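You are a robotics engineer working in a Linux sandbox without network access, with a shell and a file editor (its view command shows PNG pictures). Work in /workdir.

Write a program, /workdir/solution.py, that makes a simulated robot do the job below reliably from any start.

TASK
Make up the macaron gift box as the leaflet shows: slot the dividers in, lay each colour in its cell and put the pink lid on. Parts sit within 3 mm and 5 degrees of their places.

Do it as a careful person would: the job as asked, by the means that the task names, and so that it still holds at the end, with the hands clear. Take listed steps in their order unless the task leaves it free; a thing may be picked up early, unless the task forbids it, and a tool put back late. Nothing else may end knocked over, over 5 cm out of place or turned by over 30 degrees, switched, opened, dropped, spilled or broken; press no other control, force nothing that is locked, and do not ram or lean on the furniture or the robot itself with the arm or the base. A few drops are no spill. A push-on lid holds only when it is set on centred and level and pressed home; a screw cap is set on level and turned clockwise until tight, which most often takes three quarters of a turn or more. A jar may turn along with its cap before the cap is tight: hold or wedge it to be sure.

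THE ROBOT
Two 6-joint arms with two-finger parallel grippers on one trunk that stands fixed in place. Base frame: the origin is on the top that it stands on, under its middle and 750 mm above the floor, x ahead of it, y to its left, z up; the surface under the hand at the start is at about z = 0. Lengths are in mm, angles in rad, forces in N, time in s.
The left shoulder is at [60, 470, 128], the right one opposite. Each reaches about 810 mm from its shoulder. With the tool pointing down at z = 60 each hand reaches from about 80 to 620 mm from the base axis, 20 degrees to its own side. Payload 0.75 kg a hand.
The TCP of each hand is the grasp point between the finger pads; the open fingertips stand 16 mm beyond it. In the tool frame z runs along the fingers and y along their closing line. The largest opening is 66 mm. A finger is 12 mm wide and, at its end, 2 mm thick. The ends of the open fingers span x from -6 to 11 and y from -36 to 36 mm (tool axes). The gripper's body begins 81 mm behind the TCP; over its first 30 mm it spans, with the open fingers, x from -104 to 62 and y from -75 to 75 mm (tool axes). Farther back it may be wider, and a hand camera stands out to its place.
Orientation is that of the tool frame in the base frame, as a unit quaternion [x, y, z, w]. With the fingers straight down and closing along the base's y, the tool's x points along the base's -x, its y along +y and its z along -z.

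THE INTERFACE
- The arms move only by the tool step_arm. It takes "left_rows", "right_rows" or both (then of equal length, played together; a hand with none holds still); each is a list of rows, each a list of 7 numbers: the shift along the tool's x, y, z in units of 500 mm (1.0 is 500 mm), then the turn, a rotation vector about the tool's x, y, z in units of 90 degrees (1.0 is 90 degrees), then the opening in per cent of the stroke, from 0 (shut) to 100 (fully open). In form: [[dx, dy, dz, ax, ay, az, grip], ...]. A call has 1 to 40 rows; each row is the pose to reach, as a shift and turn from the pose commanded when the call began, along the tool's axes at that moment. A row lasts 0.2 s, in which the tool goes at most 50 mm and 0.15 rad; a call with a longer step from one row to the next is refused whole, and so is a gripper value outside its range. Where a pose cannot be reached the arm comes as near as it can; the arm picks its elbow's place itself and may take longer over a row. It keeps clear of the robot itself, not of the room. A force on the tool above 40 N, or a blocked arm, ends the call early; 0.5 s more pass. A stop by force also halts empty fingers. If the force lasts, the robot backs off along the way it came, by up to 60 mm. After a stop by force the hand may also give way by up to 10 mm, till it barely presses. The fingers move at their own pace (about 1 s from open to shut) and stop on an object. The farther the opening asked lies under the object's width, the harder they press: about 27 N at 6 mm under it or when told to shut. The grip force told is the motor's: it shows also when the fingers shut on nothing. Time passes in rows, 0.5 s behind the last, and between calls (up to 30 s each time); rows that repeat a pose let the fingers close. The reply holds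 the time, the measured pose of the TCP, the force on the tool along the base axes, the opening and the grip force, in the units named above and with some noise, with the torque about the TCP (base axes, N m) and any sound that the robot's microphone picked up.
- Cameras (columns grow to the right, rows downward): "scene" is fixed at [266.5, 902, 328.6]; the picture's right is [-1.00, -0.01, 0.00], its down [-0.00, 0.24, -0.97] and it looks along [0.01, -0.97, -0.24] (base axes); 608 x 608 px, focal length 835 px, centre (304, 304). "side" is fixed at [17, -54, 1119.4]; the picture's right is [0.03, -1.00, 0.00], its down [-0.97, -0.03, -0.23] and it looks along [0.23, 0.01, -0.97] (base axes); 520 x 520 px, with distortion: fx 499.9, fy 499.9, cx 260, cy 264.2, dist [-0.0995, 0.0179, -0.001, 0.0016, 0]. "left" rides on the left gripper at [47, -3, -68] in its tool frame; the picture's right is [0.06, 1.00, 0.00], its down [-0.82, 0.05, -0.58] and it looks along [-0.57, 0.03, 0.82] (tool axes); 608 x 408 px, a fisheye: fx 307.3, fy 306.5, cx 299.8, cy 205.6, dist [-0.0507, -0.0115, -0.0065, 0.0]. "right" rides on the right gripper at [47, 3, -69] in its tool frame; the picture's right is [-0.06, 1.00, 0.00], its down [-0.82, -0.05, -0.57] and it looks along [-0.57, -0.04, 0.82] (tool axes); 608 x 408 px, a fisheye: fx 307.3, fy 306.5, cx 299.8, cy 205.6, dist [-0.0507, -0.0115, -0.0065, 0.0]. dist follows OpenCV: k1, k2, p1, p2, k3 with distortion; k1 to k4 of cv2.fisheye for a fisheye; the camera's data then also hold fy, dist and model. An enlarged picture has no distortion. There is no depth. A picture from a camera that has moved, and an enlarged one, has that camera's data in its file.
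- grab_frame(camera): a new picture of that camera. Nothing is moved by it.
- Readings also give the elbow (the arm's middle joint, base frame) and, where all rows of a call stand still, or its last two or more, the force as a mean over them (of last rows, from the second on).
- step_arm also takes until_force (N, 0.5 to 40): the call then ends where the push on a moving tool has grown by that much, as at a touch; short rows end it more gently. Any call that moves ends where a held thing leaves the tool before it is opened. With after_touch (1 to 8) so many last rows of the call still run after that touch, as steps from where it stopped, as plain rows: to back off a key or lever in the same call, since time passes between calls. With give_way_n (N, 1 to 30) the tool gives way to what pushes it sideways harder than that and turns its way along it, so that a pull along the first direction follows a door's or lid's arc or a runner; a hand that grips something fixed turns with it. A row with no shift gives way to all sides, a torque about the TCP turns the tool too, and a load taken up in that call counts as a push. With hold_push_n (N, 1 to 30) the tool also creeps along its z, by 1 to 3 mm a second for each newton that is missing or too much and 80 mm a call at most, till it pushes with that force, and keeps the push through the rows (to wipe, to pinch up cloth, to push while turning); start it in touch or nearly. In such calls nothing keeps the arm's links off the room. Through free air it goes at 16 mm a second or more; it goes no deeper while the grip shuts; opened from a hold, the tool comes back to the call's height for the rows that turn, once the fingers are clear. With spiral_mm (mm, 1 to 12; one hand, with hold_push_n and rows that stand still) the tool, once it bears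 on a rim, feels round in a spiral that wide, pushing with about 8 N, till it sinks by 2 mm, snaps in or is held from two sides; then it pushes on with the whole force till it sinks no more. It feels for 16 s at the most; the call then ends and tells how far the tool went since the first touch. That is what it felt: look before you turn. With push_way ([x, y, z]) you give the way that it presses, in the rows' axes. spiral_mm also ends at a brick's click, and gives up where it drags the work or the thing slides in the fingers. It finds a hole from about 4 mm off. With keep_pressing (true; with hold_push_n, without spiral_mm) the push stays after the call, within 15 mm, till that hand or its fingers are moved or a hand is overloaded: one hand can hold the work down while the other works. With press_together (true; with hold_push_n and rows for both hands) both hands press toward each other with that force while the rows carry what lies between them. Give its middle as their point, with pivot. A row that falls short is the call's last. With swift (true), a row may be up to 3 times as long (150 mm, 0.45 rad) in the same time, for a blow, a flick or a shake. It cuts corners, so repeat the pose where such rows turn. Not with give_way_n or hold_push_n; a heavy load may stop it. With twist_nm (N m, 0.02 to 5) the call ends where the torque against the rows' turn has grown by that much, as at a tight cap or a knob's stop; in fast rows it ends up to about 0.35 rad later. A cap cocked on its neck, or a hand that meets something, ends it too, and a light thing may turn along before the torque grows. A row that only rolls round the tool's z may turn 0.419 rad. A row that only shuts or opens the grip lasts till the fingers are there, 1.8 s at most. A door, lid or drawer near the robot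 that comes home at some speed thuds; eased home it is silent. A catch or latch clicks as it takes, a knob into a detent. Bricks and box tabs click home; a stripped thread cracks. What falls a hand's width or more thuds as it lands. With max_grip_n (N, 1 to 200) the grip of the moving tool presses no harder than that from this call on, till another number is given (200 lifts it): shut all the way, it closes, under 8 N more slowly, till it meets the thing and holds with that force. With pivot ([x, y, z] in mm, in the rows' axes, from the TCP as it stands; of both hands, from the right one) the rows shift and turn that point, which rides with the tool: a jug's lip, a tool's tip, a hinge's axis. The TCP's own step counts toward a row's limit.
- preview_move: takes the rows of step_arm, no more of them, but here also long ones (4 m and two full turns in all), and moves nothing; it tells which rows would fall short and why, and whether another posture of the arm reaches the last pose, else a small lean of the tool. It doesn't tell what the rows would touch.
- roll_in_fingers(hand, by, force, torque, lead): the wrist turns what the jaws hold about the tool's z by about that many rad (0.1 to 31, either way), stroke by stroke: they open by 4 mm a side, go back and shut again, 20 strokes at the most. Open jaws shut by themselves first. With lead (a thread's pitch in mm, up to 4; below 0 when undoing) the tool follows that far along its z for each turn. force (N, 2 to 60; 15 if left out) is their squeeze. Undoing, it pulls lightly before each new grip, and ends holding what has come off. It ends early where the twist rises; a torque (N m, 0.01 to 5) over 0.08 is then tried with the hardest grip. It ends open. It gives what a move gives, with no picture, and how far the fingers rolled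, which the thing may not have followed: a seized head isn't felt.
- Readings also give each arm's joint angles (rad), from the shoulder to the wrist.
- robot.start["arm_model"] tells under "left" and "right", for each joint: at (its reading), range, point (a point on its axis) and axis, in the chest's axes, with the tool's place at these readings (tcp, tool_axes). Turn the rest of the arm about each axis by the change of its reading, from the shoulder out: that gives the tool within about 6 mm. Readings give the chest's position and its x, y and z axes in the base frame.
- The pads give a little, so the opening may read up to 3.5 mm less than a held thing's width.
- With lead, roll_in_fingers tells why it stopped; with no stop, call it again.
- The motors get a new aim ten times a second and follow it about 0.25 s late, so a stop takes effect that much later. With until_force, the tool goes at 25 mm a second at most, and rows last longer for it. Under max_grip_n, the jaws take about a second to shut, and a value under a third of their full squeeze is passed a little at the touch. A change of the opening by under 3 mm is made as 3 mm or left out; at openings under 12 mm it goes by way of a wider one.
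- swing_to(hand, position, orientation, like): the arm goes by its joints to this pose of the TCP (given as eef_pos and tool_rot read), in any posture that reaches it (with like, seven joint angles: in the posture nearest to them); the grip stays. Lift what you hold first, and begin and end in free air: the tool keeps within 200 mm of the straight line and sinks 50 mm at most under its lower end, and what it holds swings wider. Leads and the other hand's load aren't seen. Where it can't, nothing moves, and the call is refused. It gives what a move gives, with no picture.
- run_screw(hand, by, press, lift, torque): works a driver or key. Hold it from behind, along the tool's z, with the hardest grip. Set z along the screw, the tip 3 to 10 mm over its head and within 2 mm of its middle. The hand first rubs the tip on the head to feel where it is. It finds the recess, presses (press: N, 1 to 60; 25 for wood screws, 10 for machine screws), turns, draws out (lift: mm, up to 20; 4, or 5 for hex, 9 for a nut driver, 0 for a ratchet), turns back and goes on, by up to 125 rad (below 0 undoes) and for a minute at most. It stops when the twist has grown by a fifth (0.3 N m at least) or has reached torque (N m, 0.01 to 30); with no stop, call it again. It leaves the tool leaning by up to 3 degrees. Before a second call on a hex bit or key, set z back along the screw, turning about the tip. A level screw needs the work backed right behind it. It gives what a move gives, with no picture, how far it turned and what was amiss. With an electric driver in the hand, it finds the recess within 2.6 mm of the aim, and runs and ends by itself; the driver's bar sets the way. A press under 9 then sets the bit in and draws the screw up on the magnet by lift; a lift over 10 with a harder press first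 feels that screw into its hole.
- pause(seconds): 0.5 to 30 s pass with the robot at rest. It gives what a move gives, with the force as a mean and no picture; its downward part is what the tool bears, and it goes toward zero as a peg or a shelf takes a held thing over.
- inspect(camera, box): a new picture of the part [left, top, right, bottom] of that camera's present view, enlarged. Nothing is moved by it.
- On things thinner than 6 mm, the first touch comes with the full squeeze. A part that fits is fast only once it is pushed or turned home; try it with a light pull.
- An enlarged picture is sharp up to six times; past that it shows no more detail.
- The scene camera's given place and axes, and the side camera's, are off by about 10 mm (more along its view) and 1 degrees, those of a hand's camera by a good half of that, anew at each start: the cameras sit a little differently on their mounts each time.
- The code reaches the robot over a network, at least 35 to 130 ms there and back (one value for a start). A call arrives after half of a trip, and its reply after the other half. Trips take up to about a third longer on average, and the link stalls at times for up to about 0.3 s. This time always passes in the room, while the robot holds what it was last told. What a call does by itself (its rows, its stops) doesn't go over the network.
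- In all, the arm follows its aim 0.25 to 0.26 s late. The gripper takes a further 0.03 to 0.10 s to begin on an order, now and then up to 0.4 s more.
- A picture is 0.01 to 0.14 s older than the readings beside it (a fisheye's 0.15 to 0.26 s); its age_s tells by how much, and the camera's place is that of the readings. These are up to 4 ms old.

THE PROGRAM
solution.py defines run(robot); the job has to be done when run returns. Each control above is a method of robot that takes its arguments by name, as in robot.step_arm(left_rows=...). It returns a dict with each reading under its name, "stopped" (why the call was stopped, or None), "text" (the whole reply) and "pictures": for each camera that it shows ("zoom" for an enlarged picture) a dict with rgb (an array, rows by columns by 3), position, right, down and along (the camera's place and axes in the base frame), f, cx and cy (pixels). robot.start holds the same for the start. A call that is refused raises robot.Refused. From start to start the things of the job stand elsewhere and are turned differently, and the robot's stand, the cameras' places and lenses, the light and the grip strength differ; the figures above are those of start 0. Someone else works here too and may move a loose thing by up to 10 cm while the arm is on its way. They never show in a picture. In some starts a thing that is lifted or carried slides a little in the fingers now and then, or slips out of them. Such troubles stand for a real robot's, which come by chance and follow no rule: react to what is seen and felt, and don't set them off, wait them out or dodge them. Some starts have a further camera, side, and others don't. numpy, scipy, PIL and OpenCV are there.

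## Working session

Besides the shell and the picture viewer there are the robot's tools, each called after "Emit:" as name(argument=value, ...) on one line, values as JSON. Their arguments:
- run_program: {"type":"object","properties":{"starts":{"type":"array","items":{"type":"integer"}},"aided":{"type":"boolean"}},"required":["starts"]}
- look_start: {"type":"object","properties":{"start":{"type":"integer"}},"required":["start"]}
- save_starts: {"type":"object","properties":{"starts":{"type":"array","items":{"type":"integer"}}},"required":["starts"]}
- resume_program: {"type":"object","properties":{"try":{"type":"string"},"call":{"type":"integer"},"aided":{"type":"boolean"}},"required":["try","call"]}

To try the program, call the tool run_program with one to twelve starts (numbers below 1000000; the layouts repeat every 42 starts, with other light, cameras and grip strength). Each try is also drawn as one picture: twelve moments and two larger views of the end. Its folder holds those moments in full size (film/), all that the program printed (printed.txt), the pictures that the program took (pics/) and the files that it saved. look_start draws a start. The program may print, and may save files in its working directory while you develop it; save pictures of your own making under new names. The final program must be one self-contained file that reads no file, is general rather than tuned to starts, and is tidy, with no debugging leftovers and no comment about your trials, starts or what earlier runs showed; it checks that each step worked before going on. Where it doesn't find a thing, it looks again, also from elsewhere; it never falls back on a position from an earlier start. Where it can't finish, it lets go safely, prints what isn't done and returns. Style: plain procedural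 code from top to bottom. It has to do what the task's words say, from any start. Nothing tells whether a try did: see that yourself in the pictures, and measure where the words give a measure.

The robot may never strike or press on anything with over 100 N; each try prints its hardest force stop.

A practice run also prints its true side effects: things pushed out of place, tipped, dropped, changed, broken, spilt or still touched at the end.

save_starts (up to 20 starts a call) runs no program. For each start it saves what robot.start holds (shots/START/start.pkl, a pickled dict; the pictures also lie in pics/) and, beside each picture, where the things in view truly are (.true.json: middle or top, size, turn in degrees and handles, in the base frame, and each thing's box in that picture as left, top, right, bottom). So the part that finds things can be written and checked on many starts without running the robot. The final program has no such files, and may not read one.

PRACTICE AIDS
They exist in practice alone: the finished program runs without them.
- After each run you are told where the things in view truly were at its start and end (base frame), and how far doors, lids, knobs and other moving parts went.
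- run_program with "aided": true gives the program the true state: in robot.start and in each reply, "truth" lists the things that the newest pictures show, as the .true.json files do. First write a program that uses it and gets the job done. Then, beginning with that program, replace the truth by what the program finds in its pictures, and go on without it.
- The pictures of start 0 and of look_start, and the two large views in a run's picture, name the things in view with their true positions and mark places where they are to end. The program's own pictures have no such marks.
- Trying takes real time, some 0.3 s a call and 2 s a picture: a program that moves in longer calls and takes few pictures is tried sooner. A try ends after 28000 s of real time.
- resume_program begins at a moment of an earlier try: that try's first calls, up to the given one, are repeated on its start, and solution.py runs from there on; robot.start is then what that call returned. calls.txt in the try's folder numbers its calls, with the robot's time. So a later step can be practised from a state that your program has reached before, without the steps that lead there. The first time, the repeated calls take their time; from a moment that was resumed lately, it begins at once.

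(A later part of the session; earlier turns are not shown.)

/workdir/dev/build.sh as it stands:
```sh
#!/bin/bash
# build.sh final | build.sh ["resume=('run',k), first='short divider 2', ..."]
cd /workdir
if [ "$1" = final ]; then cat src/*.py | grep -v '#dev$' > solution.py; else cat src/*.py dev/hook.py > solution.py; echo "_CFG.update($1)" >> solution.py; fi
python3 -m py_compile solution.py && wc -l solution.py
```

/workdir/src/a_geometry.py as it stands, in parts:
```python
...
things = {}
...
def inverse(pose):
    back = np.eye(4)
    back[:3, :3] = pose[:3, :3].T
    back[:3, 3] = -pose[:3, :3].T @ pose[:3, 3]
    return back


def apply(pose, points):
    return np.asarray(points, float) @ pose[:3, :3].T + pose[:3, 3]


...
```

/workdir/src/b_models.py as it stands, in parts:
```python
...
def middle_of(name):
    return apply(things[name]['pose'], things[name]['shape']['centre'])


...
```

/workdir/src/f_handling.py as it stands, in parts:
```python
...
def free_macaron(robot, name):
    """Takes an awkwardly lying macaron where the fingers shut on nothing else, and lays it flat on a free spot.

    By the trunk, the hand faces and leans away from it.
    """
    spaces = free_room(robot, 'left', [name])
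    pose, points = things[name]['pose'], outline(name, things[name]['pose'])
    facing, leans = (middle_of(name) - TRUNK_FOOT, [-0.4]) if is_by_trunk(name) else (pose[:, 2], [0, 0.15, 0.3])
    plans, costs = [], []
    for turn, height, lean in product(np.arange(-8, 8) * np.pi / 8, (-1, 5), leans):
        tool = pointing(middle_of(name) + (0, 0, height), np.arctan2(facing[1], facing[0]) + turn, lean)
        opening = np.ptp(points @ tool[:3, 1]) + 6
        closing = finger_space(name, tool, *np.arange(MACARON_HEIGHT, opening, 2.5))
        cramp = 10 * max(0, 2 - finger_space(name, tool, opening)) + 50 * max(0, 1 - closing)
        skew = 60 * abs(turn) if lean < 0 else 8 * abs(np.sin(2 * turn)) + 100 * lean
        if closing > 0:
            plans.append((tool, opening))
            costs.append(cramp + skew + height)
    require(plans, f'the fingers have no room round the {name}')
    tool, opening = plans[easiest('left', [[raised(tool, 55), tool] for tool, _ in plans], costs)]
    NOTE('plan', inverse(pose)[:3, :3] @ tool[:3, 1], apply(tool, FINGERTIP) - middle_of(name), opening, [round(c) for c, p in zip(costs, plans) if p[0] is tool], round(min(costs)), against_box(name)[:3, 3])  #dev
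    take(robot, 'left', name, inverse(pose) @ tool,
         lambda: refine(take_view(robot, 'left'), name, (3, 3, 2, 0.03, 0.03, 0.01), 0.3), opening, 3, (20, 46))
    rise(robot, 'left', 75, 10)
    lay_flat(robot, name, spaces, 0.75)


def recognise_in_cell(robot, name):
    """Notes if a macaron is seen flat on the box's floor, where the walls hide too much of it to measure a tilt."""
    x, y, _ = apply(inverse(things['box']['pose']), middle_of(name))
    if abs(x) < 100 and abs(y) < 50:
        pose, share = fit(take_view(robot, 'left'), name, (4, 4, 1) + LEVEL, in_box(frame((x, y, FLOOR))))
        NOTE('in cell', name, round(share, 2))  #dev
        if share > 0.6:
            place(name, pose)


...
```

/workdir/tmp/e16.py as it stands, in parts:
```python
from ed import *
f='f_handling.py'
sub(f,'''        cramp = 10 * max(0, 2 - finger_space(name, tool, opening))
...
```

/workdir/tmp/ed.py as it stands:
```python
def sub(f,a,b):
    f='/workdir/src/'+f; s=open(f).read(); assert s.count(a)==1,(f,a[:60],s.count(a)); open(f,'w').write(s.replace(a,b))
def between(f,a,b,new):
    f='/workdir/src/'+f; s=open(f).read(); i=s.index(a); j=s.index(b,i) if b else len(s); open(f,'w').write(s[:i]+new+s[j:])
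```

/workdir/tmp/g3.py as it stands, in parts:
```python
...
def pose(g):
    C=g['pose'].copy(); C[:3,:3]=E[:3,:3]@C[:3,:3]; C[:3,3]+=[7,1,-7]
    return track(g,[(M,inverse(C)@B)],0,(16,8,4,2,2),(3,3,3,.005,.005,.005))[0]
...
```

Emit:
run_program(starts=[90,3,20,27])

```text
start 90: the program ran to its end; ended at 1823 s after 930 calls; force stops 0; side effects: none; picture: runs/049_start90/film.png
truly, at the start (base frame, mm): gift box middle [395.0, -51.0, 13.0], turned -90.0 degrees; long divider middle [283.0, -223.0, 20.0], turned -89.0 degrees; short divider middle [187.0, -224.0, 20.0], turned -89.0 degrees; short divider middle [219.0, -223.0, 20.0], turned -89.0 degrees; short divider middle [251.0, -223.0, 20.0], turned -89.0 degrees; red macaron middle [230.0, 236.0, 17.0], turned -103.0 degrees; orange macaron middle [284.0, 148.0, 17.0], turned -66.0 degrees; blue macaron middle [176.0, 324.0, 17.0], turned -29.0 degrees; beige macaron middle [142.0, 182.0, 17.0], turned 8.0 degrees; blue macaron middle [213.0, 165.0, 17.0], turned -92.0 degrees; beige macaron middle [247.0, 307.0, 17.0], turned -55.0 degrees; red macaron middle [301.0, 219.0, 17.0], turned -18.0 degrees; orange macaron middle [159.0, 253.0, 17.0], turned 19.0 degrees; gift box lid middle [488.0, -355.0, 26.0], turned -101.0 degrees; divider rack middle [235.0, -223.0, 8.0], turned -89.0 degrees; black macaron middle [318.0, 290.0, 17.0], turned -103.0 degrees
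truly, at the end (base frame, mm): gift box middle [217.0, 8.0, 13.0], turned -1.0 degrees; long divider middle [218.0, 8.0, 16.0], turned -1.0 degrees; short divider middle [268.0, 7.0, 16.0], turned -91.0 degrees; short divider middle [168.0, 9.0, 16.0], turned -91.0 degrees; short divider middle [217.0, 8.0, 16.0], turned -91.0 degrees; red macaron middle [292.0, 32.0, 17.0], turned -157.0 degrees; orange macaron middle [242.0, 33.0, 17.0], turned 72.0 degrees; blue macaron middle [192.0, 33.0, 17.0], turned -24.0 degrees; beige macaron middle [142.0, 35.0, 17.0], turned -176.0 degrees; blue macaron middle [290.0, -19.0, 17.0], turned -68.0 degrees; beige macaron middle [241.0, -18.0, 17.0], turned -173.0 degrees; red macaron middle [192.0, -17.0, 17.0], turned -76.0 degrees; orange macaron middle [142.0, -17.0, 17.0], turned 4.0 degrees; gift box lid middle [218.0, 8.0, 32.0], turned -1.0 degrees; black macaron middle [318.0, 290.0, 17.0], turned -103.0 degrees; square tray middle [230.0, 236.0, 6.0], turned -103.0 degrees
Trouble: the box is no longer where it was.
Trouble: practice.
Trouble: practice.
Trouble: practice.
Trouble: practice.
Trouble: practice.
Trouble: practice.
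Trouble: practice.
Trouble: the blue macaron 2 slipped out of the fingers.
Trouble: practice.
Trouble: the lid slipped out of the fingers.
The gift box is made up.

start 3: the program ran to its end; ended at 1620 s after 865 calls; force stops 0; side effects: none; picture: runs/049_start3/film.png
truly, at the start (base frame, mm): gift box middle [332.0, -12.0, 13.0], turned -162.0 degrees; long divider middle [363.0, -288.0, 20.0], turned -96.0 degrees; short divider middle [267.0, -278.0, 20.0], turned -96.0 degrees; short divider middle [299.0, -281.0, 20.0], turned -96.0 degrees; short divider middle [331.0, -285.0, 20.0], turned -96.0 degrees; red macaron middle [349.0, 223.0, 17.0], turned -85.0 degrees; orange macaron middle [428.0, 156.0, 17.0], turned -48.0 degrees; blue macaron middle [270.0, 289.0, 17.0], turned -11.0 degrees; beige macaron middle [282.0, 144.0, 17.0], turned 26.0 degrees; blue macaron middle [355.0, 150.0, 17.0], turned -74.0 degrees; beige macaron middle [342.0, 295.0, 17.0], turned -37.0 degrees; red macaron middle [421.0, 229.0, 17.0], turned 0.0 degrees; orange macaron middle [276.0, 216.0, 17.0], turned 37.0 degrees; gift box lid middle [524.0, -379.0, 26.0], turned 161.0 degrees; square tray middle [349.0, 223.0, 6.0], turned -85.0 degrees; black macaron middle [415.0, 302.0, 17.0], turned -85.0 degrees
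truly, at the end (base frame, mm): gift box middle [226.0, -6.0, 13.0], turned -170.0 degrees; long divider middle [226.0, -6.0, 16.0], turned 10.0 degrees; short divider middle [176.0, -15.0, 16.0], turned -80.0 degrees; short divider middle [275.0, 3.0, 16.0], turned -80.0 degrees; short divider middle [225.0, -6.0, 16.0], turned -80.0 degrees; red macaron middle [156.0, -45.0, 17.0], turned 120.0 degrees; orange macaron middle [206.0, -35.0, 17.0], turned 69.0 degrees; blue macaron middle [148.0, 4.0, 17.0], turned -9.0 degrees; beige macaron middle [197.0, 14.0, 17.0], turned 142.0 degrees; blue macaron middle [254.0, -27.0, 17.0], turned -100.0 degrees; beige macaron middle [304.0, -18.0, 17.0], turned -79.0 degrees; red macaron middle [245.0, 23.0, 17.0], turned 31.0 degrees; orange macaron middle [295.0, 32.0, 17.0], turned -79.0 degrees; gift box lid middle [226.0, -6.0, 32.0], turned 10.0 degrees; divider rack middle [316.0, -283.0, 8.0], turned -97.0 degrees; black macaron middle [415.0, 302.0, 17.0], turned -85.0 degrees
Trouble: practice.
Trouble: practice.
Trouble: practice.
Trouble: practice.
Trouble: practice.
Trouble: practice.
Trouble: practice.
Trouble: practice.
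The gift box is made up.

start 20: the program ran to its end; ended at 1610 s after 852 calls; force stops 0; side effects: none; picture: runs/049_start20/film.png
truly, at the start (base frame, mm): gift box middle [284.0, -54.0, 13.0], turned -169.0 degrees; long divider middle [255.0, -305.0, 20.0], turned -93.0 degrees; short divider middle [159.0, -299.0, 20.0], turned -93.0 degrees; short divider middle [191.0, -301.0, 20.0], turned -93.0 degrees; short divider middle [223.0, -303.0, 20.0], turned -93.0 degrees; red macaron middle [243.0, 262.0, 17.0], turned -102.0 degrees; orange macaron middle [299.0, 175.0, 17.0], turned -65.0 degrees; blue macaron middle [187.0, 349.0, 17.0], turned -28.0 degrees; beige macaron middle [156.0, 206.0, 17.0], turned 9.0 degrees; blue macaron middle [228.0, 191.0, 17.0], turned -91.0 degrees; beige macaron middle [259.0, 333.0, 17.0], turned -54.0 degrees; red macaron middle [314.0, 246.0, 17.0], turned -17.0 degrees; orange macaron middle [172.0, 278.0, 17.0], turned 20.0 degrees; gift box lid middle [438.0, -308.0, 26.0], turned -82.0 degrees; black macaron middle [330.0, 318.0, 17.0], turned -102.0 degrees; square tray middle [243.0, 262.0, 6.0], turned -102.0 degrees
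truly, at the end (base frame, mm): gift box middle [222.0, -7.0, 13.0], turned -180.0 degrees; long divider middle [222.0, -7.0, 16.0], turned 0.0 degrees; short divider middle [172.0, -7.0, 16.0], turned -90.0 degrees; short divider middle [272.0, -7.0, 16.0], turned -90.0 degrees; short divider middle [222.0, -7.0, 16.0], turned -90.0 degrees; red macaron middle [148.0, -32.0, 17.0], turned -108.0 degrees; orange macaron middle [297.0, 18.0, 17.0], turned 3.0 degrees; blue macaron middle [247.0, -32.0, 17.0], turned -53.0 degrees; beige macaron middle [297.0, -33.0, 17.0], turned 7.0 degrees; blue macaron middle [148.0, 18.0, 17.0], turned -161.0 degrees; beige macaron middle [197.0, 19.0, 17.0], turned -98.0 degrees; red macaron middle [247.0, 18.0, 17.0], turned -130.0 degrees; orange macaron middle [197.0, -32.0, 17.0], turned 6.0 degrees; gift box lid middle [222.0, -7.0, 32.0], turned -180.0 degrees; black macaron middle [330.0, 318.0, 17.0], turned -102.0 degrees; divider rack middle [208.0, -302.0, 8.0], turned -94.0 degrees
Trouble: practice.
Trouble: practice.
Trouble: practice.
Trouble: practice.
Trouble: practice.
Trouble: the fingers missed the red macaron 2.
Trouble: practice.
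Trouble: practice.
Trouble: practice.
The gift box is made up.

start 27: the program ran to its end; ended at 2020 s after 1035 calls; force stops 0; side effects: none; picture: runs/049_start27/film.png
truly, at the start (base frame, mm): gift box middle [265.0, -41.0, 13.0], turned 136.0 degrees; long divider middle [211.0, -276.0, 20.0], turned -56.0 degrees; short divider middle [131.0, -330.0, 20.0], turned -56.0 degrees; short divider middle [157.0, -312.0, 20.0], turned -56.0 degrees; short divider middle [184.0, -294.0, 20.0], turned -56.0 degrees; red macaron middle [147.0, 235.0, 17.0], turned -95.0 degrees; orange macaron middle [213.0, 155.0, 17.0], turned -58.0 degrees; blue macaron middle [82.0, 314.0, 17.0], turned -21.0 degrees; beige macaron middle [68.0, 169.0, 17.0], turned 16.0 degrees; blue macaron middle [140.0, 162.0, 17.0], turned -84.0 degrees; beige macaron middle [154.0, 307.0, 17.0], turned -47.0 degrees; red macaron middle [220.0, 228.0, 17.0], turned -10.0 degrees; orange macaron middle [75.0, 242.0, 17.0], turned 27.0 degrees; gift box lid middle [476.0, -399.0, 26.0], turned 138.0 degrees; leaflet middle [556.0, 13.0, 133.0], turned -88.0 degrees; black macaron middle [227.0, 301.0, 17.0], turned -95.0 degrees
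truly, at the end (base frame, mm): gift box middle [207.0, 0.0, 13.0], turned -179.0 degrees; long divider middle [207.0, 0.0, 16.0], turned 1.0 degrees; short divider middle [157.0, -1.0, 16.0], turned 91.0 degrees; short divider middle [257.0, 0.0, 16.0], turned 91.0 degrees; short divider middle [207.0, 0.0, 16.0], turned -90.0 degrees; red macaron middle [232.0, 25.0, 17.0], turned -179.0 degrees; orange macaron middle [281.0, 26.0, 17.0], turned -67.0 degrees; blue macaron middle [232.0, -25.0, 17.0], turned 1.0 degrees; beige macaron middle [283.0, -24.0, 17.0], turned -66.0 degrees; blue macaron middle [132.0, 23.0, 17.0], turned -51.0 degrees; beige macaron middle [182.0, 25.0, 17.0], turned -57.0 degrees; red macaron middle [132.0, -27.0, 17.0], turned -156.0 degrees; orange macaron middle [183.0, -25.0, 17.0], turned -133.0 degrees; gift box lid middle [207.0, -1.0, 32.0], turned -179.0 degrees; black macaron middle [227.0, 301.0, 17.0], turned -95.0 degrees; divider rack middle [170.0, -303.0, 8.0], turned -57.0 degrees
Trouble: practice.
Trouble: practice.
Trouble: practice.
Trouble: the red macaron 1 is no longer where it was.
Trouble: the fingers missed the red macaron 1.
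Trouble: the fingers did not get down to the red macaron 1.
Trouble: practice.
Trouble: the red macaron 2 slipped out of the fingers.
Trouble: practice.
Trouble: the red macaron 2 slipped out of the fingers.
Trouble: practice.
Trouble: the orange macaron 2 slipped out of the fingers.
Trouble: the orange macaron 2 is no longer where it was.
Trouble: the orange macaron 2 is no longer where it was.
Trouble: the orange macaron 2 slipped out of the fingers.
Trouble: practice.
Trouble: practice.
The gift box is made up.
```

```bash
cd /workdir && for s in 27 20; do echo == $s; grep -E "TROUBLE|tip over|plan|WRONG|in cell|fallen 3|take .*macaron" runs/049_start$s/notes.txt | cut -c1-150; done | grep -v "TROUBLE practice" | sed -n 1,110p; grep -h "in cell" runs/049*/notes.txt | awk '{print $NF}' | sort -n | tr '\n' ' '
```

```text
== 27
[214] take blue macaron 1 39.8 [-0.34  0.85  1.41]
[220] PRACTICE WRONG blue macaron 1 (-75, 25) [ 3.17 -5.51]
[234] fallen 3 blue macaron 1 0.98 [139.79  18.11  18.45] [-0.01 -0.11  0.99] 45.0
[235] in cell blue macaron 1 0.93
[261] take beige macaron 1 40.0 [-0.4   0.49  1.37]
[267] PRACTICE WRONG beige macaron 1 (25, 25) [-8.6  -0.93]
[281] fallen 3 beige macaron 1 0.88 [231.    22.    24.87] [0.03 0.71 0.71] 93.0
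[282] in cell beige macaron 1 0.6
[288] plan [ 1.   -0.04 -0.  ] [0. 0. 5.] 46.364978016502164 [5] 5 [ 9.89 25.46 15.62]
[301] take beige macaron 1 38.9 [-0.29  0.7   0.61]
[302] tip over beige macaron 1 [362.37 272.51  44.09] [ 0.03 -0.   -1.  ] 28 64
[318] fallen 3 beige macaron 1 1.01 [343.06 255.14  13.91] [-0.02  0.01  1.  ] 130.0
[327] take beige macaron 1 40.0 [-0.47  0.95 -0.13]
[348] take red macaron 1 40.0 [1.68 0.22 0.88]
[354] PRACTICE WRONG red macaron 1 (75, -25) [ -0.81 -10.85]
[368] fallen 3 red macaron 1 0.97 [286.47 -32.52  25.09] [-0.02 -0.59  0.81] -2.0
[369] in cell red macaron 1 0.7
[373] TROUBLE the red macaron 1 is no longer where it was 
[387] fallen 3 red macaron 1 0.94 [287.54 -33.57  24.25] [-0.02 -0.58  0.81] 2.0
[388] in cell red macaron 1 0.6
[394] plan [0.03 0.81 0.58] [0. 0. 5.] 47.97414432878276 [5] 5 [ 76.4  -37.55  13.71]
[405] take red macaron 1 18.2 [0.33 2.01 5.4 ]
[407] TROUBLE the fingers missed the red macaron 1 
[421] fallen 3 red macaron 1 0.9 [288.28 -31.3   17.26] [0.04 0.04 1.  ] 2.0
[422] in cell red macaron 1 0.81
[446] TROUBLE the fingers did not get down to the red macaron 1 
[460] fallen 3 red macaron 1 0.95 [286.95 -30.13  17.17] [-0.03  0.01  1.  ] 43.0
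[461] in cell red macaron 1 1.0
[489] take red macaron 1 39.5 [-0.61  0.25  0.48]
[511] take orange macaron 1 39.8 [ 0.08 -0.09  1.73]
[517] PRACTICE WRONG orange macaron 1 (75, 25) [-1.81 12.08]
[531] fallen 3 orange macaron 1 0.95 [285.36  26.72  24.68] [0.04 0.66 0.75] 2.0
[532] in cell orange macaron 1 0.63
[555] take red macaron 2 39.8 [ 1.5  -2.56  2.94]
[556] TROUBLE the red macaron 2 slipped out of the fingers 
[569] fallen 3 red macaron 2 0.94 [205.3  234.99  20.73] [-0.07  1.    0.  ] 61.0
[575] plan [1.   0.07 0.  ] [ 0.  0. -1.] 46.30172539732979 [-1] -1 [-19.12 244.35  20.75]
[583] take red macaron 2 39.5 [-0.48 -0.64  0.66]
[584] tip over red macaron 2 [351.56 267.62  35.79] [-0.68 -0.   -0.73] 19 63
[599] fallen 3 red macaron 2 1.0 [336.8  260.73  14.26] [-0.04  0.09  1.  ] 135.0
[608] take red macaron 2 39.8 [-0.63 -0.05 -0.04]
[614] PRACTICE WRONG red macaron 2 (-75, -25) [-9.19 -8.66]
[628] fallen 3 red macaron 2 0.98 [134.13 -30.9   24.44] [0.04 0.65 0.76] 136.0
[629] in cell red macaron 2 0.44
[635] plan [-0.05 -0.76  0.65] [0. 0. 5.] 47.49188517264867 [5] 5 [-84.29 -33.61  14.2 ]
[644] take red macaron 2 29.1 [-0.53 -2.22  2.17]
[645] TROUBLE the red macaron 2 slipped out of the fingers 
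[659] fallen 3 red macaron 2 0.96 [133.02 -31.67  18.67] [ 0.05 -0.11  0.99] 89.0
[660] in cell red macaron 2 0.84
[683] take orange macaron 2 39.8 [0.31 0.64 1.51]
[689] PRACTICE WRONG orange macaron 2 (-25, -25) [ 3.59 11.86]
[703] fallen 3 orange macaron 2 0.95 [184.57 -35.82  23.2 ] [0.03 1.   0.  ] -23.0
[704] in cell orange macaron 2 0.44
[710] plan [ 0.  0. -1.] [0. 0. 5.] 32.00446389931929 [9] 9 [-22.53 -20.53  22.74]
[718] take orange macaron 2 25.8 [ 0.04 -0.06 -1.3 ]
[719] tip over orange macaron 2 [357.79 283.59  37.01] [-0.   -0.68 -0.73] 13 64
[720] TROUBLE the orange macaron 2 slipped out of the fingers 
[733] fallen 3 orange macaron 2 0.93 [239.39 -25.04  25.21] [-0.05  1.    0.01] 165.0
[734] in cell orange macaron 2 0.61
[736] TROUBLE the orange macaron 2 is no longer where it was 
[749] fallen 3 orange macaron 2 0.9 [239.39 -24.7   25.03] [0.02 1.   0.01] 165.0
[750] in cell orange macaron 2 0.73
[752] TROUBLE the orange macaron 2 is no longer where it was 
[765] fallen 3 orange macaron 2 0.9 [239.77 -24.91  24.82] [-0.02  1.   -0.  ] -14.0
[766] in cell orange macaron 2 0.34
[772] plan [ 0. -0. -1.] [0. 0. 5.] 32.05860377109606 [5] 5 [31.01 -8.73 24.78]
[781] take orange macaron 2 25.8 [0.4  0.02 0.1 ]
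[782] tip over orange macaron 2 [359.65 255.25  38.07] [-0.    0.68 -0.73] 14 64
[783] TROUBLE the orange macaron 2 slipped out of the fingers 
[796] fallen 3 orange macaron 2 1.01 [305.07 158.64  13.41] [ 0.01 -0.02  1.  ] -14.0
[805] take orange macaron 2 39.5 [ 0.1   0.09 -0.36]
[830] take blue macaron 2 40.0 [ 0.09 -0.58  0.53]
[836] PRACTICE WRONG blue macaron 2 (75, -25) [1.34 3.33]
[850] fallen 3 blue macaron 2 0.92 [289.04 -24.37  16.42] [-0.02 -0.3   0.95] 138.0
[851] in cell blue macaron 2 0.79
[898] take blue macaron 2 39.5 [ 0.3  -0.54  1.01]
[925] take beige macaron 2 40.0 [-0.14  0.05  0.79]
[931] PRACTICE WRONG beige macaron 2 (75, -25) [-3.4  -4.42]
[945] fallen 3 beige macaron 2 0.95 [282.75 -31.37  18.85] [-0.01  0.04  1.  ] 1.0
[946] in cell beige macaron 2 0.97
== 20
[211] take blue macaron 1 39.4 [-0.03  1.18  1.25]
[217] PRACTICE WRONG blue macaron 1 (-25, 25) [ -7.42 -12.85]
[231] fallen 3 blue macaron 1 0.92 [193.92  24.15  24.63] [-0.1  1.  -0. ] 165.0
[232] in cell blue macaron 1 0.34
[238] plan [-0.  0.  1.] [0. 0. 5.] 32.120973910948514 [5] 5 [-26.72  17.28  24.84]
[246] take blue macaron 1 25.5 [-0.28 -0.94 -0.96]
[247] tip over blue macaron 1 [383.83 107.58  37.26] [ 0.   -0.68 -0.73] 13 43
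[263] fallen 3 blue macaron 1 1.01 [384.8  104.32  14.74] [0.02 0.   1.  ] -12.0
[272] take blue macaron 1 39.8 [-0.09 -0.69 -0.2 ]
[293] take beige macaron 1 39.8 [-0.48  1.24  2.1 ]
[299] PRACTICE WRONG beige macaron 1 (-25, 25) [-4.75 -6.9 ]
[313] fallen 3 beige macaron 1 0.98 [187.78  18.41  22.36] [-0.18  0.49  0.85] 140.0
[314] in cell beige macaron 1 0.98
[338] take red macaron 1 39.4 [1.09 0.6  0.54]
[344] PRACTICE WRONG red macaron 1 (75, -25) [11.07 -5.99]
[358] fallen 3 red macaron 1 0.98 [293.28 -32.15  25.66] [-0.2  -0.67  0.72] 82.0
[359] in cell red macaron 1 0.83
[386] take red macaron 1 39.6 [ 0.37 -0.41  0.04]
[408] take orange macaron 1 39.9 [ 1.2   1.27 -0.41]
[414] PRACTICE WRONG orange macaron 1 (25, -25) [ 9.06 -3.42]
[428] fallen 3 orange macaron 1 0.91 [244.97 -30.73  25.46] [ 0.09 -0.66  0.74] 90.0
[429] in cell orange macaron 1 0.58
[435] plan [0.99 0.13 0.  ] [0. 0. 5.] 46.070029552112025 [5] 5 [ 37.12 -26.05  15.91]
[443] take orange macaron 1 39.6 [ 0.48 -0.64 -0.77]
[444] tip over orange macaron 1 [392.43  92.71  42.19] [ 0.01  0.01 -1.  ] 26 57
[461] fallen 3 orange macaron 1 1.01 [405.89 108.89  14.47] [ 0.01 -0.03  1.  ] 141.0
[471] take orange macaron 1 39.4 [ 1.6  -1.27  3.02]
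[492] take red macaron 2 40.0 [1.48 1.35 1.94]
0.28 0.32 0.33 0.33 0.34 0.34 0.35 0.36 0.36 0.38 0.38 0.41 0.44 0.44 0.44 0.52 0.55 0.58 0.6 0.6 0.6 0.61 0.63 0.7 0.73 0.76 0.78 0.79 0.81 0.81 0.82 0.82 0.83 0.83 0.84 0.85 0.88 0.93 0.97 0.98 1.0 
```

```bash
cd /workdir && cat > tmp/e17.py <<'E'
from ed import *
f='f_handling.py'
sub(f,'''    x, y, _ = apply(inverse(things['box']['pose']), middle_of(name))
    if abs(x) < 100 and abs(y) < 50:
''','''    x, y, z = apply(inverse(things['box']['pose']), middle_of(name))
    if abs(x) < 100 and abs(y) < 50 and z < 22.5:
''')
sub(f,'''        skew = 60 * abs(turn) if lean < 0 else 8 * abs(np.sin(2 * turn)) + 100 * lean
''','''        wedge = abs(tool[:3, 1] @ pose[:3, 2]) * np.linalg.norm(np.cross(tool[:3, 1], pose[:3, 2]))
        skew = 60 * abs(turn) if lean < 0 else 25 * wedge + 100 * lean
''')
E
cd tmp && python3 e17.py && cd .. && dev/build.sh "wrong=16, seed=5"
```

```text
2084 solution.py
```

Emit:
run_program(starts=[27,9,14,33])

```text
start 27: the program ran to its end; ended at 1841 s after 937 calls; force stops 0; side effects: none; picture: runs/050_start27/film.png
truly, at the start (base frame, mm): gift box middle [265.0, -41.0, 13.0], turned 136.0 degrees; long divider middle [211.0, -276.0, 20.0], turned -56.0 degrees; short divider middle [131.0, -330.0, 20.0], turned -56.0 degrees; short divider middle [157.0, -312.0, 20.0], turned -56.0 degrees; short divider middle [184.0, -294.0, 20.0], turned -56.0 degrees; red macaron middle [147.0, 235.0, 17.0], turned -95.0 degrees; orange macaron middle [213.0, 155.0, 17.0], turned -58.0 degrees; blue macaron middle [82.0, 314.0, 17.0], turned -21.0 degrees; beige macaron middle [68.0, 169.0, 17.0], turned 16.0 degrees; blue macaron middle [140.0, 162.0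, 17.0], turned -84.0 degrees; beige macaron middle [154.0, 307.0, 17.0], turned -47.0 degrees; red macaron middle [220.0, 228.0, 17.0], turned -10.0 degrees; orange macaron middle [75.0, 242.0, 17.0], turned 27.0 degrees; gift box lid middle [476.0, -399.0, 26.0], turned 138.0 degrees; leaflet middle [556.0, 13.0, 133.0], turned -88.0 degrees; black macaron middle [227.0, 301.0, 17.0], turned -95.0 degrees
truly, at the end (base frame, mm): gift box middle [211.0, 0.0, 13.0], turned -179.0 degrees; long divider middle [211.0, 0.0, 16.0], turned 1.0 degrees; short divider middle [162.0, -1.0, 16.0], turned 91.0 degrees; short divider middle [262.0, 1.0, 16.0], turned 91.0 degrees; short divider middle [212.0, 0.0, 16.0], turned -89.0 degrees; red macaron middle [137.0, -27.0, 17.0], turned -60.0 degrees; orange macaron middle [286.0, 27.0, 17.0], turned -23.0 degrees; blue macaron middle [237.0, -24.0, 17.0], turned -1.0 degrees; beige macaron middle [288.0, -22.0, 17.0], turned 112.0 degrees; blue macaron middle [136.0, 24.0, 17.0], turned 39.0 degrees; beige macaron middle [186.0, 24.0, 17.0], turned -65.0 degrees; red macaron middle [236.0, 25.0, 17.0], turned 40.0 degrees; orange macaron middle [189.0, -25.0, 17.0], turned -3.0 degrees; gift box lid middle [211.0, 0.0, 32.0], turned -179.0 degrees; black macaron middle [227.0, 301.0, 17.0], turned -95.0 degrees; divider rack middle [171.0, -303.0, 8.0], turned -57.0 degrees
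Trouble: practice.
Trouble: the blue macaron 1 slipped out of the fingers.
Trouble: practice.
Trouble: the fingers did not get down to the beige macaron 1.
Trouble: practice.
Trouble: practice.
Trouble: practice.
Trouble: practice.
Trouble: the orange macaron 2 slipped out of the fingers.
Trouble: practice.
Trouble: practice.
The gift box is made up.

start 9: the program ran to its end; ended at 1785 s after 951 calls; force stops 0; side effects: none; picture: runs/050_start9/film.png
truly, at the start (base frame, mm): gift box middle [168.0, -48.0, 13.0], turned 94.0 degrees; long divider middle [243.0, -294.0, 20.0], turned -109.0 degrees; short divider middle [152.0, -263.0, 20.0], turned -109.0 degrees; short divider middle [182.0, -273.0, 20.0], turned -109.0 degrees; short divider middle [213.0, -284.0, 20.0], turned -109.0 degrees; red macaron middle [254.0, 247.0, 17.0], turned -73.0 degrees; orange macaron middle [346.0, 199.0, 17.0], turned -36.0 degrees; blue macaron middle [163.0, 295.0, 17.0], turned 1.0 degrees; beige macaron middle [206.0, 155.0, 17.0], turned 38.0 degrees; blue macaron middle [276.0, 177.0, 17.0], turned -62.0 degrees; beige macaron middle [232.0, 317.0, 17.0], turned -25.0 degrees; red macaron middle [324.0, 269.0, 17.0], turned 12.0 degrees; orange macaron middle [184.0, 225.0, 17.0], turned 49.0 degrees; gift box lid middle [408.0, -180.0, 26.0], turned -95.0 degrees; black macaron middle [302.0, 338.0, 17.0], turned -73.0 degrees; square tray middle [254.0, 247.0, 6.0], turned -73.0 degrees
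truly, at the end (base frame, mm): gift box middle [225.0, -8.0, 13.0], turned -179.0 degrees; long divider middle [225.0, -8.0, 16.0], turned 1.0 degrees; short divider middle [175.0, -9.0, 16.0], turned -89.0 degrees; short divider middle [275.0, -7.0, 16.0], turned -89.0 degrees; short divider middle [225.0, -8.0, 16.0], turned -89.0 degrees; red macaron middle [151.0, -34.0, 17.0], turned -164.0 degrees; orange macaron middle [300.0, 17.0, 17.0], turned -57.0 degrees; blue macaron middle [250.0, -32.0, 17.0], turned 71.0 degrees; beige macaron middle [300.0, -32.0, 17.0], turned 82.0 degrees; blue macaron middle [150.0, 16.0, 17.0], turned 43.0 degrees; beige macaron middle [199.0, 16.0, 17.0], turned -51.0 degrees; red macaron middle [250.0, 17.0, 17.0], turned -3.0 degrees; orange macaron middle [201.0, -33.0, 17.0], turned -136.0 degrees; gift box lid middle [225.0, -8.0, 32.0], turned 1.0 degrees; black macaron middle [302.0, 338.0, 17.0], turned -73.0 degrees; divider rack middle [198.0, -278.0, 8.0], turned -109.0 degrees
Trouble: the blue macaron 1 slipped out of the fingers.
Trouble: practice.
Trouble: practice.
Trouble: the red macaron 1 slipped out of the fingers.
Trouble: practice.
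Trouble: the red macaron 2 slipped out of the fingers.
Trouble: practice.
Trouble: practice.
Trouble: practice.
The gift box is made up.

start 14: the program ran to its end; ended at 1895 s after 990 calls; force stops 0; side effects: none; picture: runs/050_start14/film.png
truly, at the start (base frame, mm): gift box middle [261.0, -14.0, 13.0], turned 143.0 degrees; long divider middle [298.0, -289.0, 20.0], turned -69.0 degrees; short divider middle [208.0, -323.0, 20.0], turned -69.0 degrees; short divider middle [238.0, -311.0, 20.0], turned -69.0 degrees; short divider middle [268.0, -300.0, 20.0], turned -69.0 degrees; red macaron middle [340.0, 278.0, 17.0], turned -80.0 degrees; orange macaron middle [425.0, 219.0, 17.0], turned -43.0 degrees; blue macaron middle [255.0, 337.0, 17.0], turned -6.0 degrees; beige macaron middle [281.0, 193.0, 17.0], turned 31.0 degrees; blue macaron middle [353.0, 206.0, 17.0], turned -69.0 degrees; beige macaron middle [327.0, 350.0, 17.0], turned -32.0 degrees; red macaron middle [412.0, 291.0, 17.0], turned 5.0 degrees; orange macaron middle [268.0, 265.0, 17.0], turned 42.0 degrees; gift box lid middle [424.0, -307.0, 26.0], turned -89.0 degrees; square tray middle [340.0, 278.0, 6.0], turned -80.0 degrees; divider rack middle [253.0, -306.0, 8.0], turned -69.0 degrees
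truly, at the end (base frame, mm): gift box middle [224.0, -6.0, 13.0], turned -180.0 degrees; long divider middle [224.0, -6.0, 16.0], turned 0.0 degrees; short divider middle [174.0, -6.0, 16.0], turned -90.0 degrees; short divider middle [274.0, -6.0, 16.0], turned -90.0 degrees; short divider middle [224.0, -6.0, 16.0], turned -90.0 degrees; red macaron middle [150.0, -31.0, 17.0], turned -123.0 degrees; orange macaron middle [199.0, -31.0, 17.0], turned 124.0 degrees; blue macaron middle [150.0, 18.0, 17.0], turned -17.0 degrees; beige macaron middle [200.0, 18.0, 17.0], turned -111.0 degrees; blue macaron middle [250.0, -31.0, 17.0], turned -33.0 degrees; beige macaron middle [300.0, -30.0, 17.0], turned -97.0 degrees; red macaron middle [249.0, 20.0, 17.0], turned -67.0 degrees; orange macaron middle [300.0, 19.0, 17.0], turned 23.0 degrees; gift box lid middle [225.0, -6.0, 32.0], turned 0.0 degrees; black macaron middle [399.0, 363.0, 17.0], turned -80.0 degrees; divider rack middle [253.0, -306.0, 8.0], turned -70.0 degrees
Trouble: practice.
Trouble: practice.
Trouble: practice.
Trouble: practice.
Trouble: the fingers missed the orange macaron 1.
Trouble: practice.
Trouble: practice.
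Trouble: practice.
Trouble: practice.
The gift box is made up.

start 33: the program ran to its end; ended at 1852 s after 947 calls; force stops 0; side effects: none; picture: runs/050_start33/film.png
truly, at the start (base frame, mm): gift box middle [186.0, -68.0, 13.0], turned 33.0 degrees; long divider middle [383.0, -340.0, 20.0], turned -97.0 degrees; short divider middle [287.0, -329.0, 20.0], turned -97.0 degrees; short divider middle [319.0, -333.0, 20.0], turned -97.0 degrees; short divider middle [351.0, -336.0, 20.0], turned -97.0 degrees; red macaron middle [370.0, 228.0, 17.0], turned -120.0 degrees; orange macaron middle [396.0, 128.0, 17.0], turned -83.0 degrees; blue macaron middle [344.0, 328.0, 17.0], turned -46.0 degrees; beige macaron middle [270.0, 202.0, 17.0], turned -9.0 degrees; blue macaron middle [333.0, 165.0, 17.0], turned -109.0 degrees; beige macaron middle [407.0, 291.0, 17.0], turned -72.0 degrees; red macaron middle [433.0, 191.0, 17.0], turned -35.0 degrees; orange macaron middle [307.0, 265.0, 17.0], turned 2.0 degrees; gift box lid middle [545.0, -385.0, 26.0], turned 55.0 degrees; square tray middle [370.0, 228.0, 6.0], turned -120.0 degrees; divider rack middle [335.0, -334.0, 8.0], turned -97.0 degrees
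truly, at the end (base frame, mm): gift box middle [217.0, -1.0, 13.0], turned 0.0 degrees; long divider middle [217.0, -1.0, 16.0], turned 0.0 degrees; short divider middle [167.0, -1.0, 16.0], turned -90.0 degrees; short divider middle [266.0, -1.0, 16.0], turned -90.0 degrees; short divider middle [217.0, -1.0, 16.0], turned -90.0 degrees; red macaron middle [142.0, -27.0, 17.0], turned -29.0 degrees; orange macaron middle [291.0, 24.0, 17.0], turned -67.0 degrees; blue macaron middle [140.0, 23.0, 17.0], turned 114.0 degrees; beige macaron middle [292.0, -27.0, 17.0], turned 3.0 degrees; blue macaron middle [242.0, -26.0, 17.0], turned -30.0 degrees; beige macaron middle [192.0, 23.0, 17.0], turned -99.0 degrees; red macaron middle [243.0, 23.0, 17.0], turned 68.0 degrees; orange macaron middle [192.0, -26.0, 17.0], turned -13.0 degrees; gift box lid middle [217.0, -1.0, 32.0], turned -180.0 degrees; divider rack middle [335.0, -335.0, 8.0], turned -97.0 degrees; square tray middle [370.0, 228.0, 6.0], turned -120.0 degrees
Trouble: practice.
Trouble: practice.
Trouble: practice.
Trouble: practice.
Trouble: the fingers did not get down to the orange macaron 1.
Trouble: practice.
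Trouble: practice.
Trouble: practice.
Trouble: practice.
The gift box is made up.
```

```bash
cd /workdir && cp -r src old/src_050 && dev/build.sh "trunk=('blue macaron 1','beige macaron 1','red macaron 1'), skip=('divider',), last='red macaron 1'"
```

```text
2084 solution.py
```

Emit:
run_program(starts=[133,12,30])

```text
start 133: the program ran to its end; ended at 769 s after 386 calls; force stops 0; side effects: none; picture: runs/051_start133/film.png
truly, at the start (base frame, mm): gift box middle [208.0, -128.0, 13.0], turned -16.0 degrees; long divider middle [322.0, -335.0, 20.0], turned -70.0 degrees; short divider middle [232.0, -369.0, 20.0], turned -70.0 degrees; short divider middle [262.0, -358.0, 20.0], turned -70.0 degrees; short divider middle [292.0, -347.0, 20.0], turned -70.0 degrees; red macaron middle [396.0, 158.0, 17.0], turned -81.0 degrees; orange macaron middle [479.0, 97.0, 17.0], turned -44.0 degrees; blue macaron middle [313.0, 220.0, 17.0], turned -7.0 degrees; beige macaron middle [335.0, 75.0, 17.0], turned 30.0 degrees; blue macaron middle [407.0, 86.0, 17.0], turned -70.0 degrees; beige macaron middle [385.0, 230.0, 17.0], turned -33.0 degrees; red macaron middle [468.0, 169.0, 17.0], turned 4.0 degrees; orange macaron middle [324.0, 147.0, 17.0], turned 41.0 degrees; gift box lid middle [537.0, -359.0, 26.0], turned 142.0 degrees; square tray middle [396.0, 158.0, 6.0], turned -81.0 degrees; divider rack middle [277.0, -352.0, 8.0], turned -70.0 degrees
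truly, at the end (base frame, mm): gift box middle [185.0, 21.0, 13.0], turned -50.0 degrees; long divider middle [322.0, -335.0, 20.0], turned -70.0 degrees; short divider middle [232.0, -369.0, 20.0], turned -70.0 degrees; short divider middle [262.0, -358.0, 20.0], turned -70.0 degrees; short divider middle [292.0, -347.0, 20.0], turned -70.0 degrees; red macaron middle [396.0, 158.0, 17.0], turned -81.0 degrees; orange macaron middle [479.0, 97.0, 17.0], turned -44.0 degrees; blue macaron middle [156.0, 94.0, 17.0], turned -27.0 degrees; beige macaron middle [335.0, 75.0, 17.0], turned 30.0 degrees; blue macaron middle [407.0, 86.0, 17.0], turned -70.0 degrees; beige macaron middle [188.0, 56.0, 17.0], turned -137.0 degrees; red macaron middle [220.0, 16.0, 17.0], turned 160.0 degrees; orange macaron middle [324.0, 147.0, 17.0], turned 41.0 degrees; gift box lid middle [537.0, -359.0, 26.0], turned 142.0 degrees; divider rack middle [277.0, -352.0, 8.0], turned -70.0 degrees; black macaron middle [457.0, 241.0, 17.0], turned -81.0 degrees
Trouble: practice.
Trouble: practice.
Trouble: the beige macaron 1 slipped out of the fingers.
Trouble: practice.
The gift box is made up.

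start 12: the program ran to its end; ended at 659 s after 318 calls; force stops 0; side effects: none; picture: runs/051_start12/film.png
truly, at the start (base frame, mm): gift box middle [386.0, 36.0, 13.0], turned -15.0 degrees; long divider middle [303.0, -187.0, 20.0], turned -93.0 degrees; short divider middle [207.0, -182.0, 20.0], turned -93.0 degrees; short divider middle [239.0, -183.0, 20.0], turned -93.0 degrees; short divider middle [271.0, -185.0, 20.0], turned -93.0 degrees; red macaron middle [375.0, 275.0, 17.0], turned -81.0 degrees; orange macaron middle [459.0, 214.0, 17.0], turned -44.0 degrees; blue macaron middle [292.0, 336.0, 17.0], turned -7.0 degrees; beige macaron middle [315.0, 191.0, 17.0], turned 30.0 degrees; blue macaron middle [387.0, 203.0, 17.0], turned -70.0 degrees; beige macaron middle [364.0, 347.0, 17.0], turned -33.0 degrees; red macaron middle [447.0, 286.0, 17.0], turned 4.0 degrees; orange macaron middle [303.0, 263.0, 17.0], turned 41.0 degrees; gift box lid middle [454.0, -247.0, 26.0], turned -78.0 degrees; divider rack middle [255.0, -184.0, 8.0], turned -93.0 degrees; square tray middle [375.0, 275.0, 6.0], turned -81.0 degrees
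truly, at the end (base frame, mm): gift box middle [207.0, 14.0, 13.0], turned 0.0 degrees; long divider middle [303.0, -187.0, 20.0], turned -93.0 degrees; short divider middle [207.0, -182.0, 20.0], turned -93.0 degrees; short divider middle [239.0, -183.0, 20.0], turned -93.0 degrees; short divider middle [271.0, -185.0, 20.0], turned -93.0 degrees; red macaron middle [231.0, 38.0, 17.0], turned -158.0 degrees; orange macaron middle [459.0, 214.0, 17.0], turned -44.0 degrees; blue macaron middle [292.0, 336.0, 17.0], turned -7.0 degrees; beige macaron middle [182.0, 39.0, 17.0], turned 116.0 degrees; blue macaron middle [131.0, 40.0, 17.0], turned -88.0 degrees; beige macaron middle [364.0, 347.0, 17.0], turned -33.0 degrees; red macaron middle [447.0, 286.0, 17.0], turned 4.0 degrees; orange macaron middle [303.0, 263.0, 17.0], turned 41.0 degrees; gift box lid middle [454.0, -247.0, 26.0], turned -78.0 degrees; black macaron middle [436.0, 358.0, 17.0], turned -81.0 degrees; square tray middle [375.0, 275.0, 6.0], turned -81.0 degrees
Trouble: the box is no longer where it was.
Trouble: the blue macaron 1 slipped out of the fingers.
Trouble: practice.
Trouble: practice.
The gift box is made up.

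start 30: the program ran to its end; ended at 694 s after 352 calls; force stops 0; side effects: none; picture: runs/051_start30/film.png
truly, at the start (base frame, mm): gift box middle [252.0, -70.0, 13.0], turned -179.0 degrees; long divider middle [178.0, -258.0, 20.0], turned -111.0 degrees; short divider middle [88.0, -224.0, 20.0], turned -111.0 degrees; short divider middle [118.0, -235.0, 20.0], turned -111.0 degrees; short divider middle [148.0, -247.0, 20.0], turned -111.0 degrees; red macaron middle [300.0, 215.0, 17.0], turned -101.0 degrees; orange macaron middle [358.0, 130.0, 17.0], turned -64.0 degrees; blue macaron middle [242.0, 301.0, 17.0], turned -27.0 degrees; beige macaron middle [215.0, 157.0, 17.0], turned 10.0 degrees; blue macaron middle [287.0, 144.0, 17.0], turned -90.0 degrees; beige macaron middle [314.0, 287.0, 17.0], turned -53.0 degrees; red macaron middle [372.0, 202.0, 17.0], turned -16.0 degrees; orange macaron middle [228.0, 229.0, 17.0], turned 21.0 degrees; gift box lid middle [332.0, -263.0, 26.0], turned -110.0 degrees; black macaron middle [385.0, 274.0, 17.0], turned -101.0 degrees; square tray middle [300.0, 215.0, 6.0], turned -101.0 degrees
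truly, at the end (base frame, mm): gift box middle [219.0, 19.0, 13.0], turned 170.0 degrees; long divider middle [178.0, -258.0, 20.0], turned -111.0 degrees; short divider middle [88.0, -224.0, 20.0], turned -111.0 degrees; short divider middle [118.0, -235.0, 20.0], turned -111.0 degrees; short divider middle [148.0, -247.0, 20.0], turned -111.0 degrees; red macaron middle [248.0, 39.0, 17.0], turned -143.0 degrees; orange macaron middle [358.0, 130.0, 17.0], turned -64.0 degrees; blue macaron middle [149.0, 57.0, 17.0], turned 21.0 degrees; beige macaron middle [215.0, 157.0, 17.0], turned 10.0 degrees; blue macaron middle [287.0, 144.0, 17.0], turned -90.0 degrees; beige macaron middle [198.0, 48.0, 17.0], turned -100.0 degrees; red macaron middle [372.0, 202.0, 17.0], turned -16.0 degrees; orange macaron middle [228.0, 229.0, 17.0], turned 21.0 degrees; gift box lid middle [332.0, -263.0, 26.0], turned -110.0 degrees; black macaron middle [385.0, 274.0, 17.0], turned -101.0 degrees; square tray middle [300.0, 215.0, 6.0], turned -101.0 degrees
Trouble: practice.
Trouble: practice.
Trouble: practice.
The gift box is made up.
```

```bash
cd /workdir; grep -E "box move|MOVED|TRUNK|tip over|TROUBLE" runs/051_start133/notes.txt | cut -c1-160; dev/build.sh "drop=dict(names=['divider'], range=[(20,120),(150,380)]), last='short divider 3', seed=3"
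```

```text
[49] box move right [ 214.1  -126.61   -0.52] [190.  20.   0.] -50.0 547.2771937818324
[99] PRACTICE TRUNK blue macaron 1 [67.63 -7.48  0.  ]
[99] TROUBLE practice 
[129] tip over blue macaron 1 [127.51 276.19  27.69] [ 0.38  0.02 -0.93] 12 76
[193] PRACTICE TRUNK beige macaron 1 [66.49 15.06  0.  ]
[193] TROUBLE practice 
[222] tip over beige macaron 1 [128.66 271.5   27.78] [ 0.38  0.02 -0.92] 12 76
[249] TROUBLE the beige macaron 1 slipped out of the fingers 
[310] PRACTICE TRUNK red macaron 1 [ 54.91 -42.64   0.  ]
[310] TROUBLE practice 
[344] tip over red macaron 1 [128.61 271.43  27.43] [ 0.38  0.03 -0.92] 11 75
2084 solution.py
```

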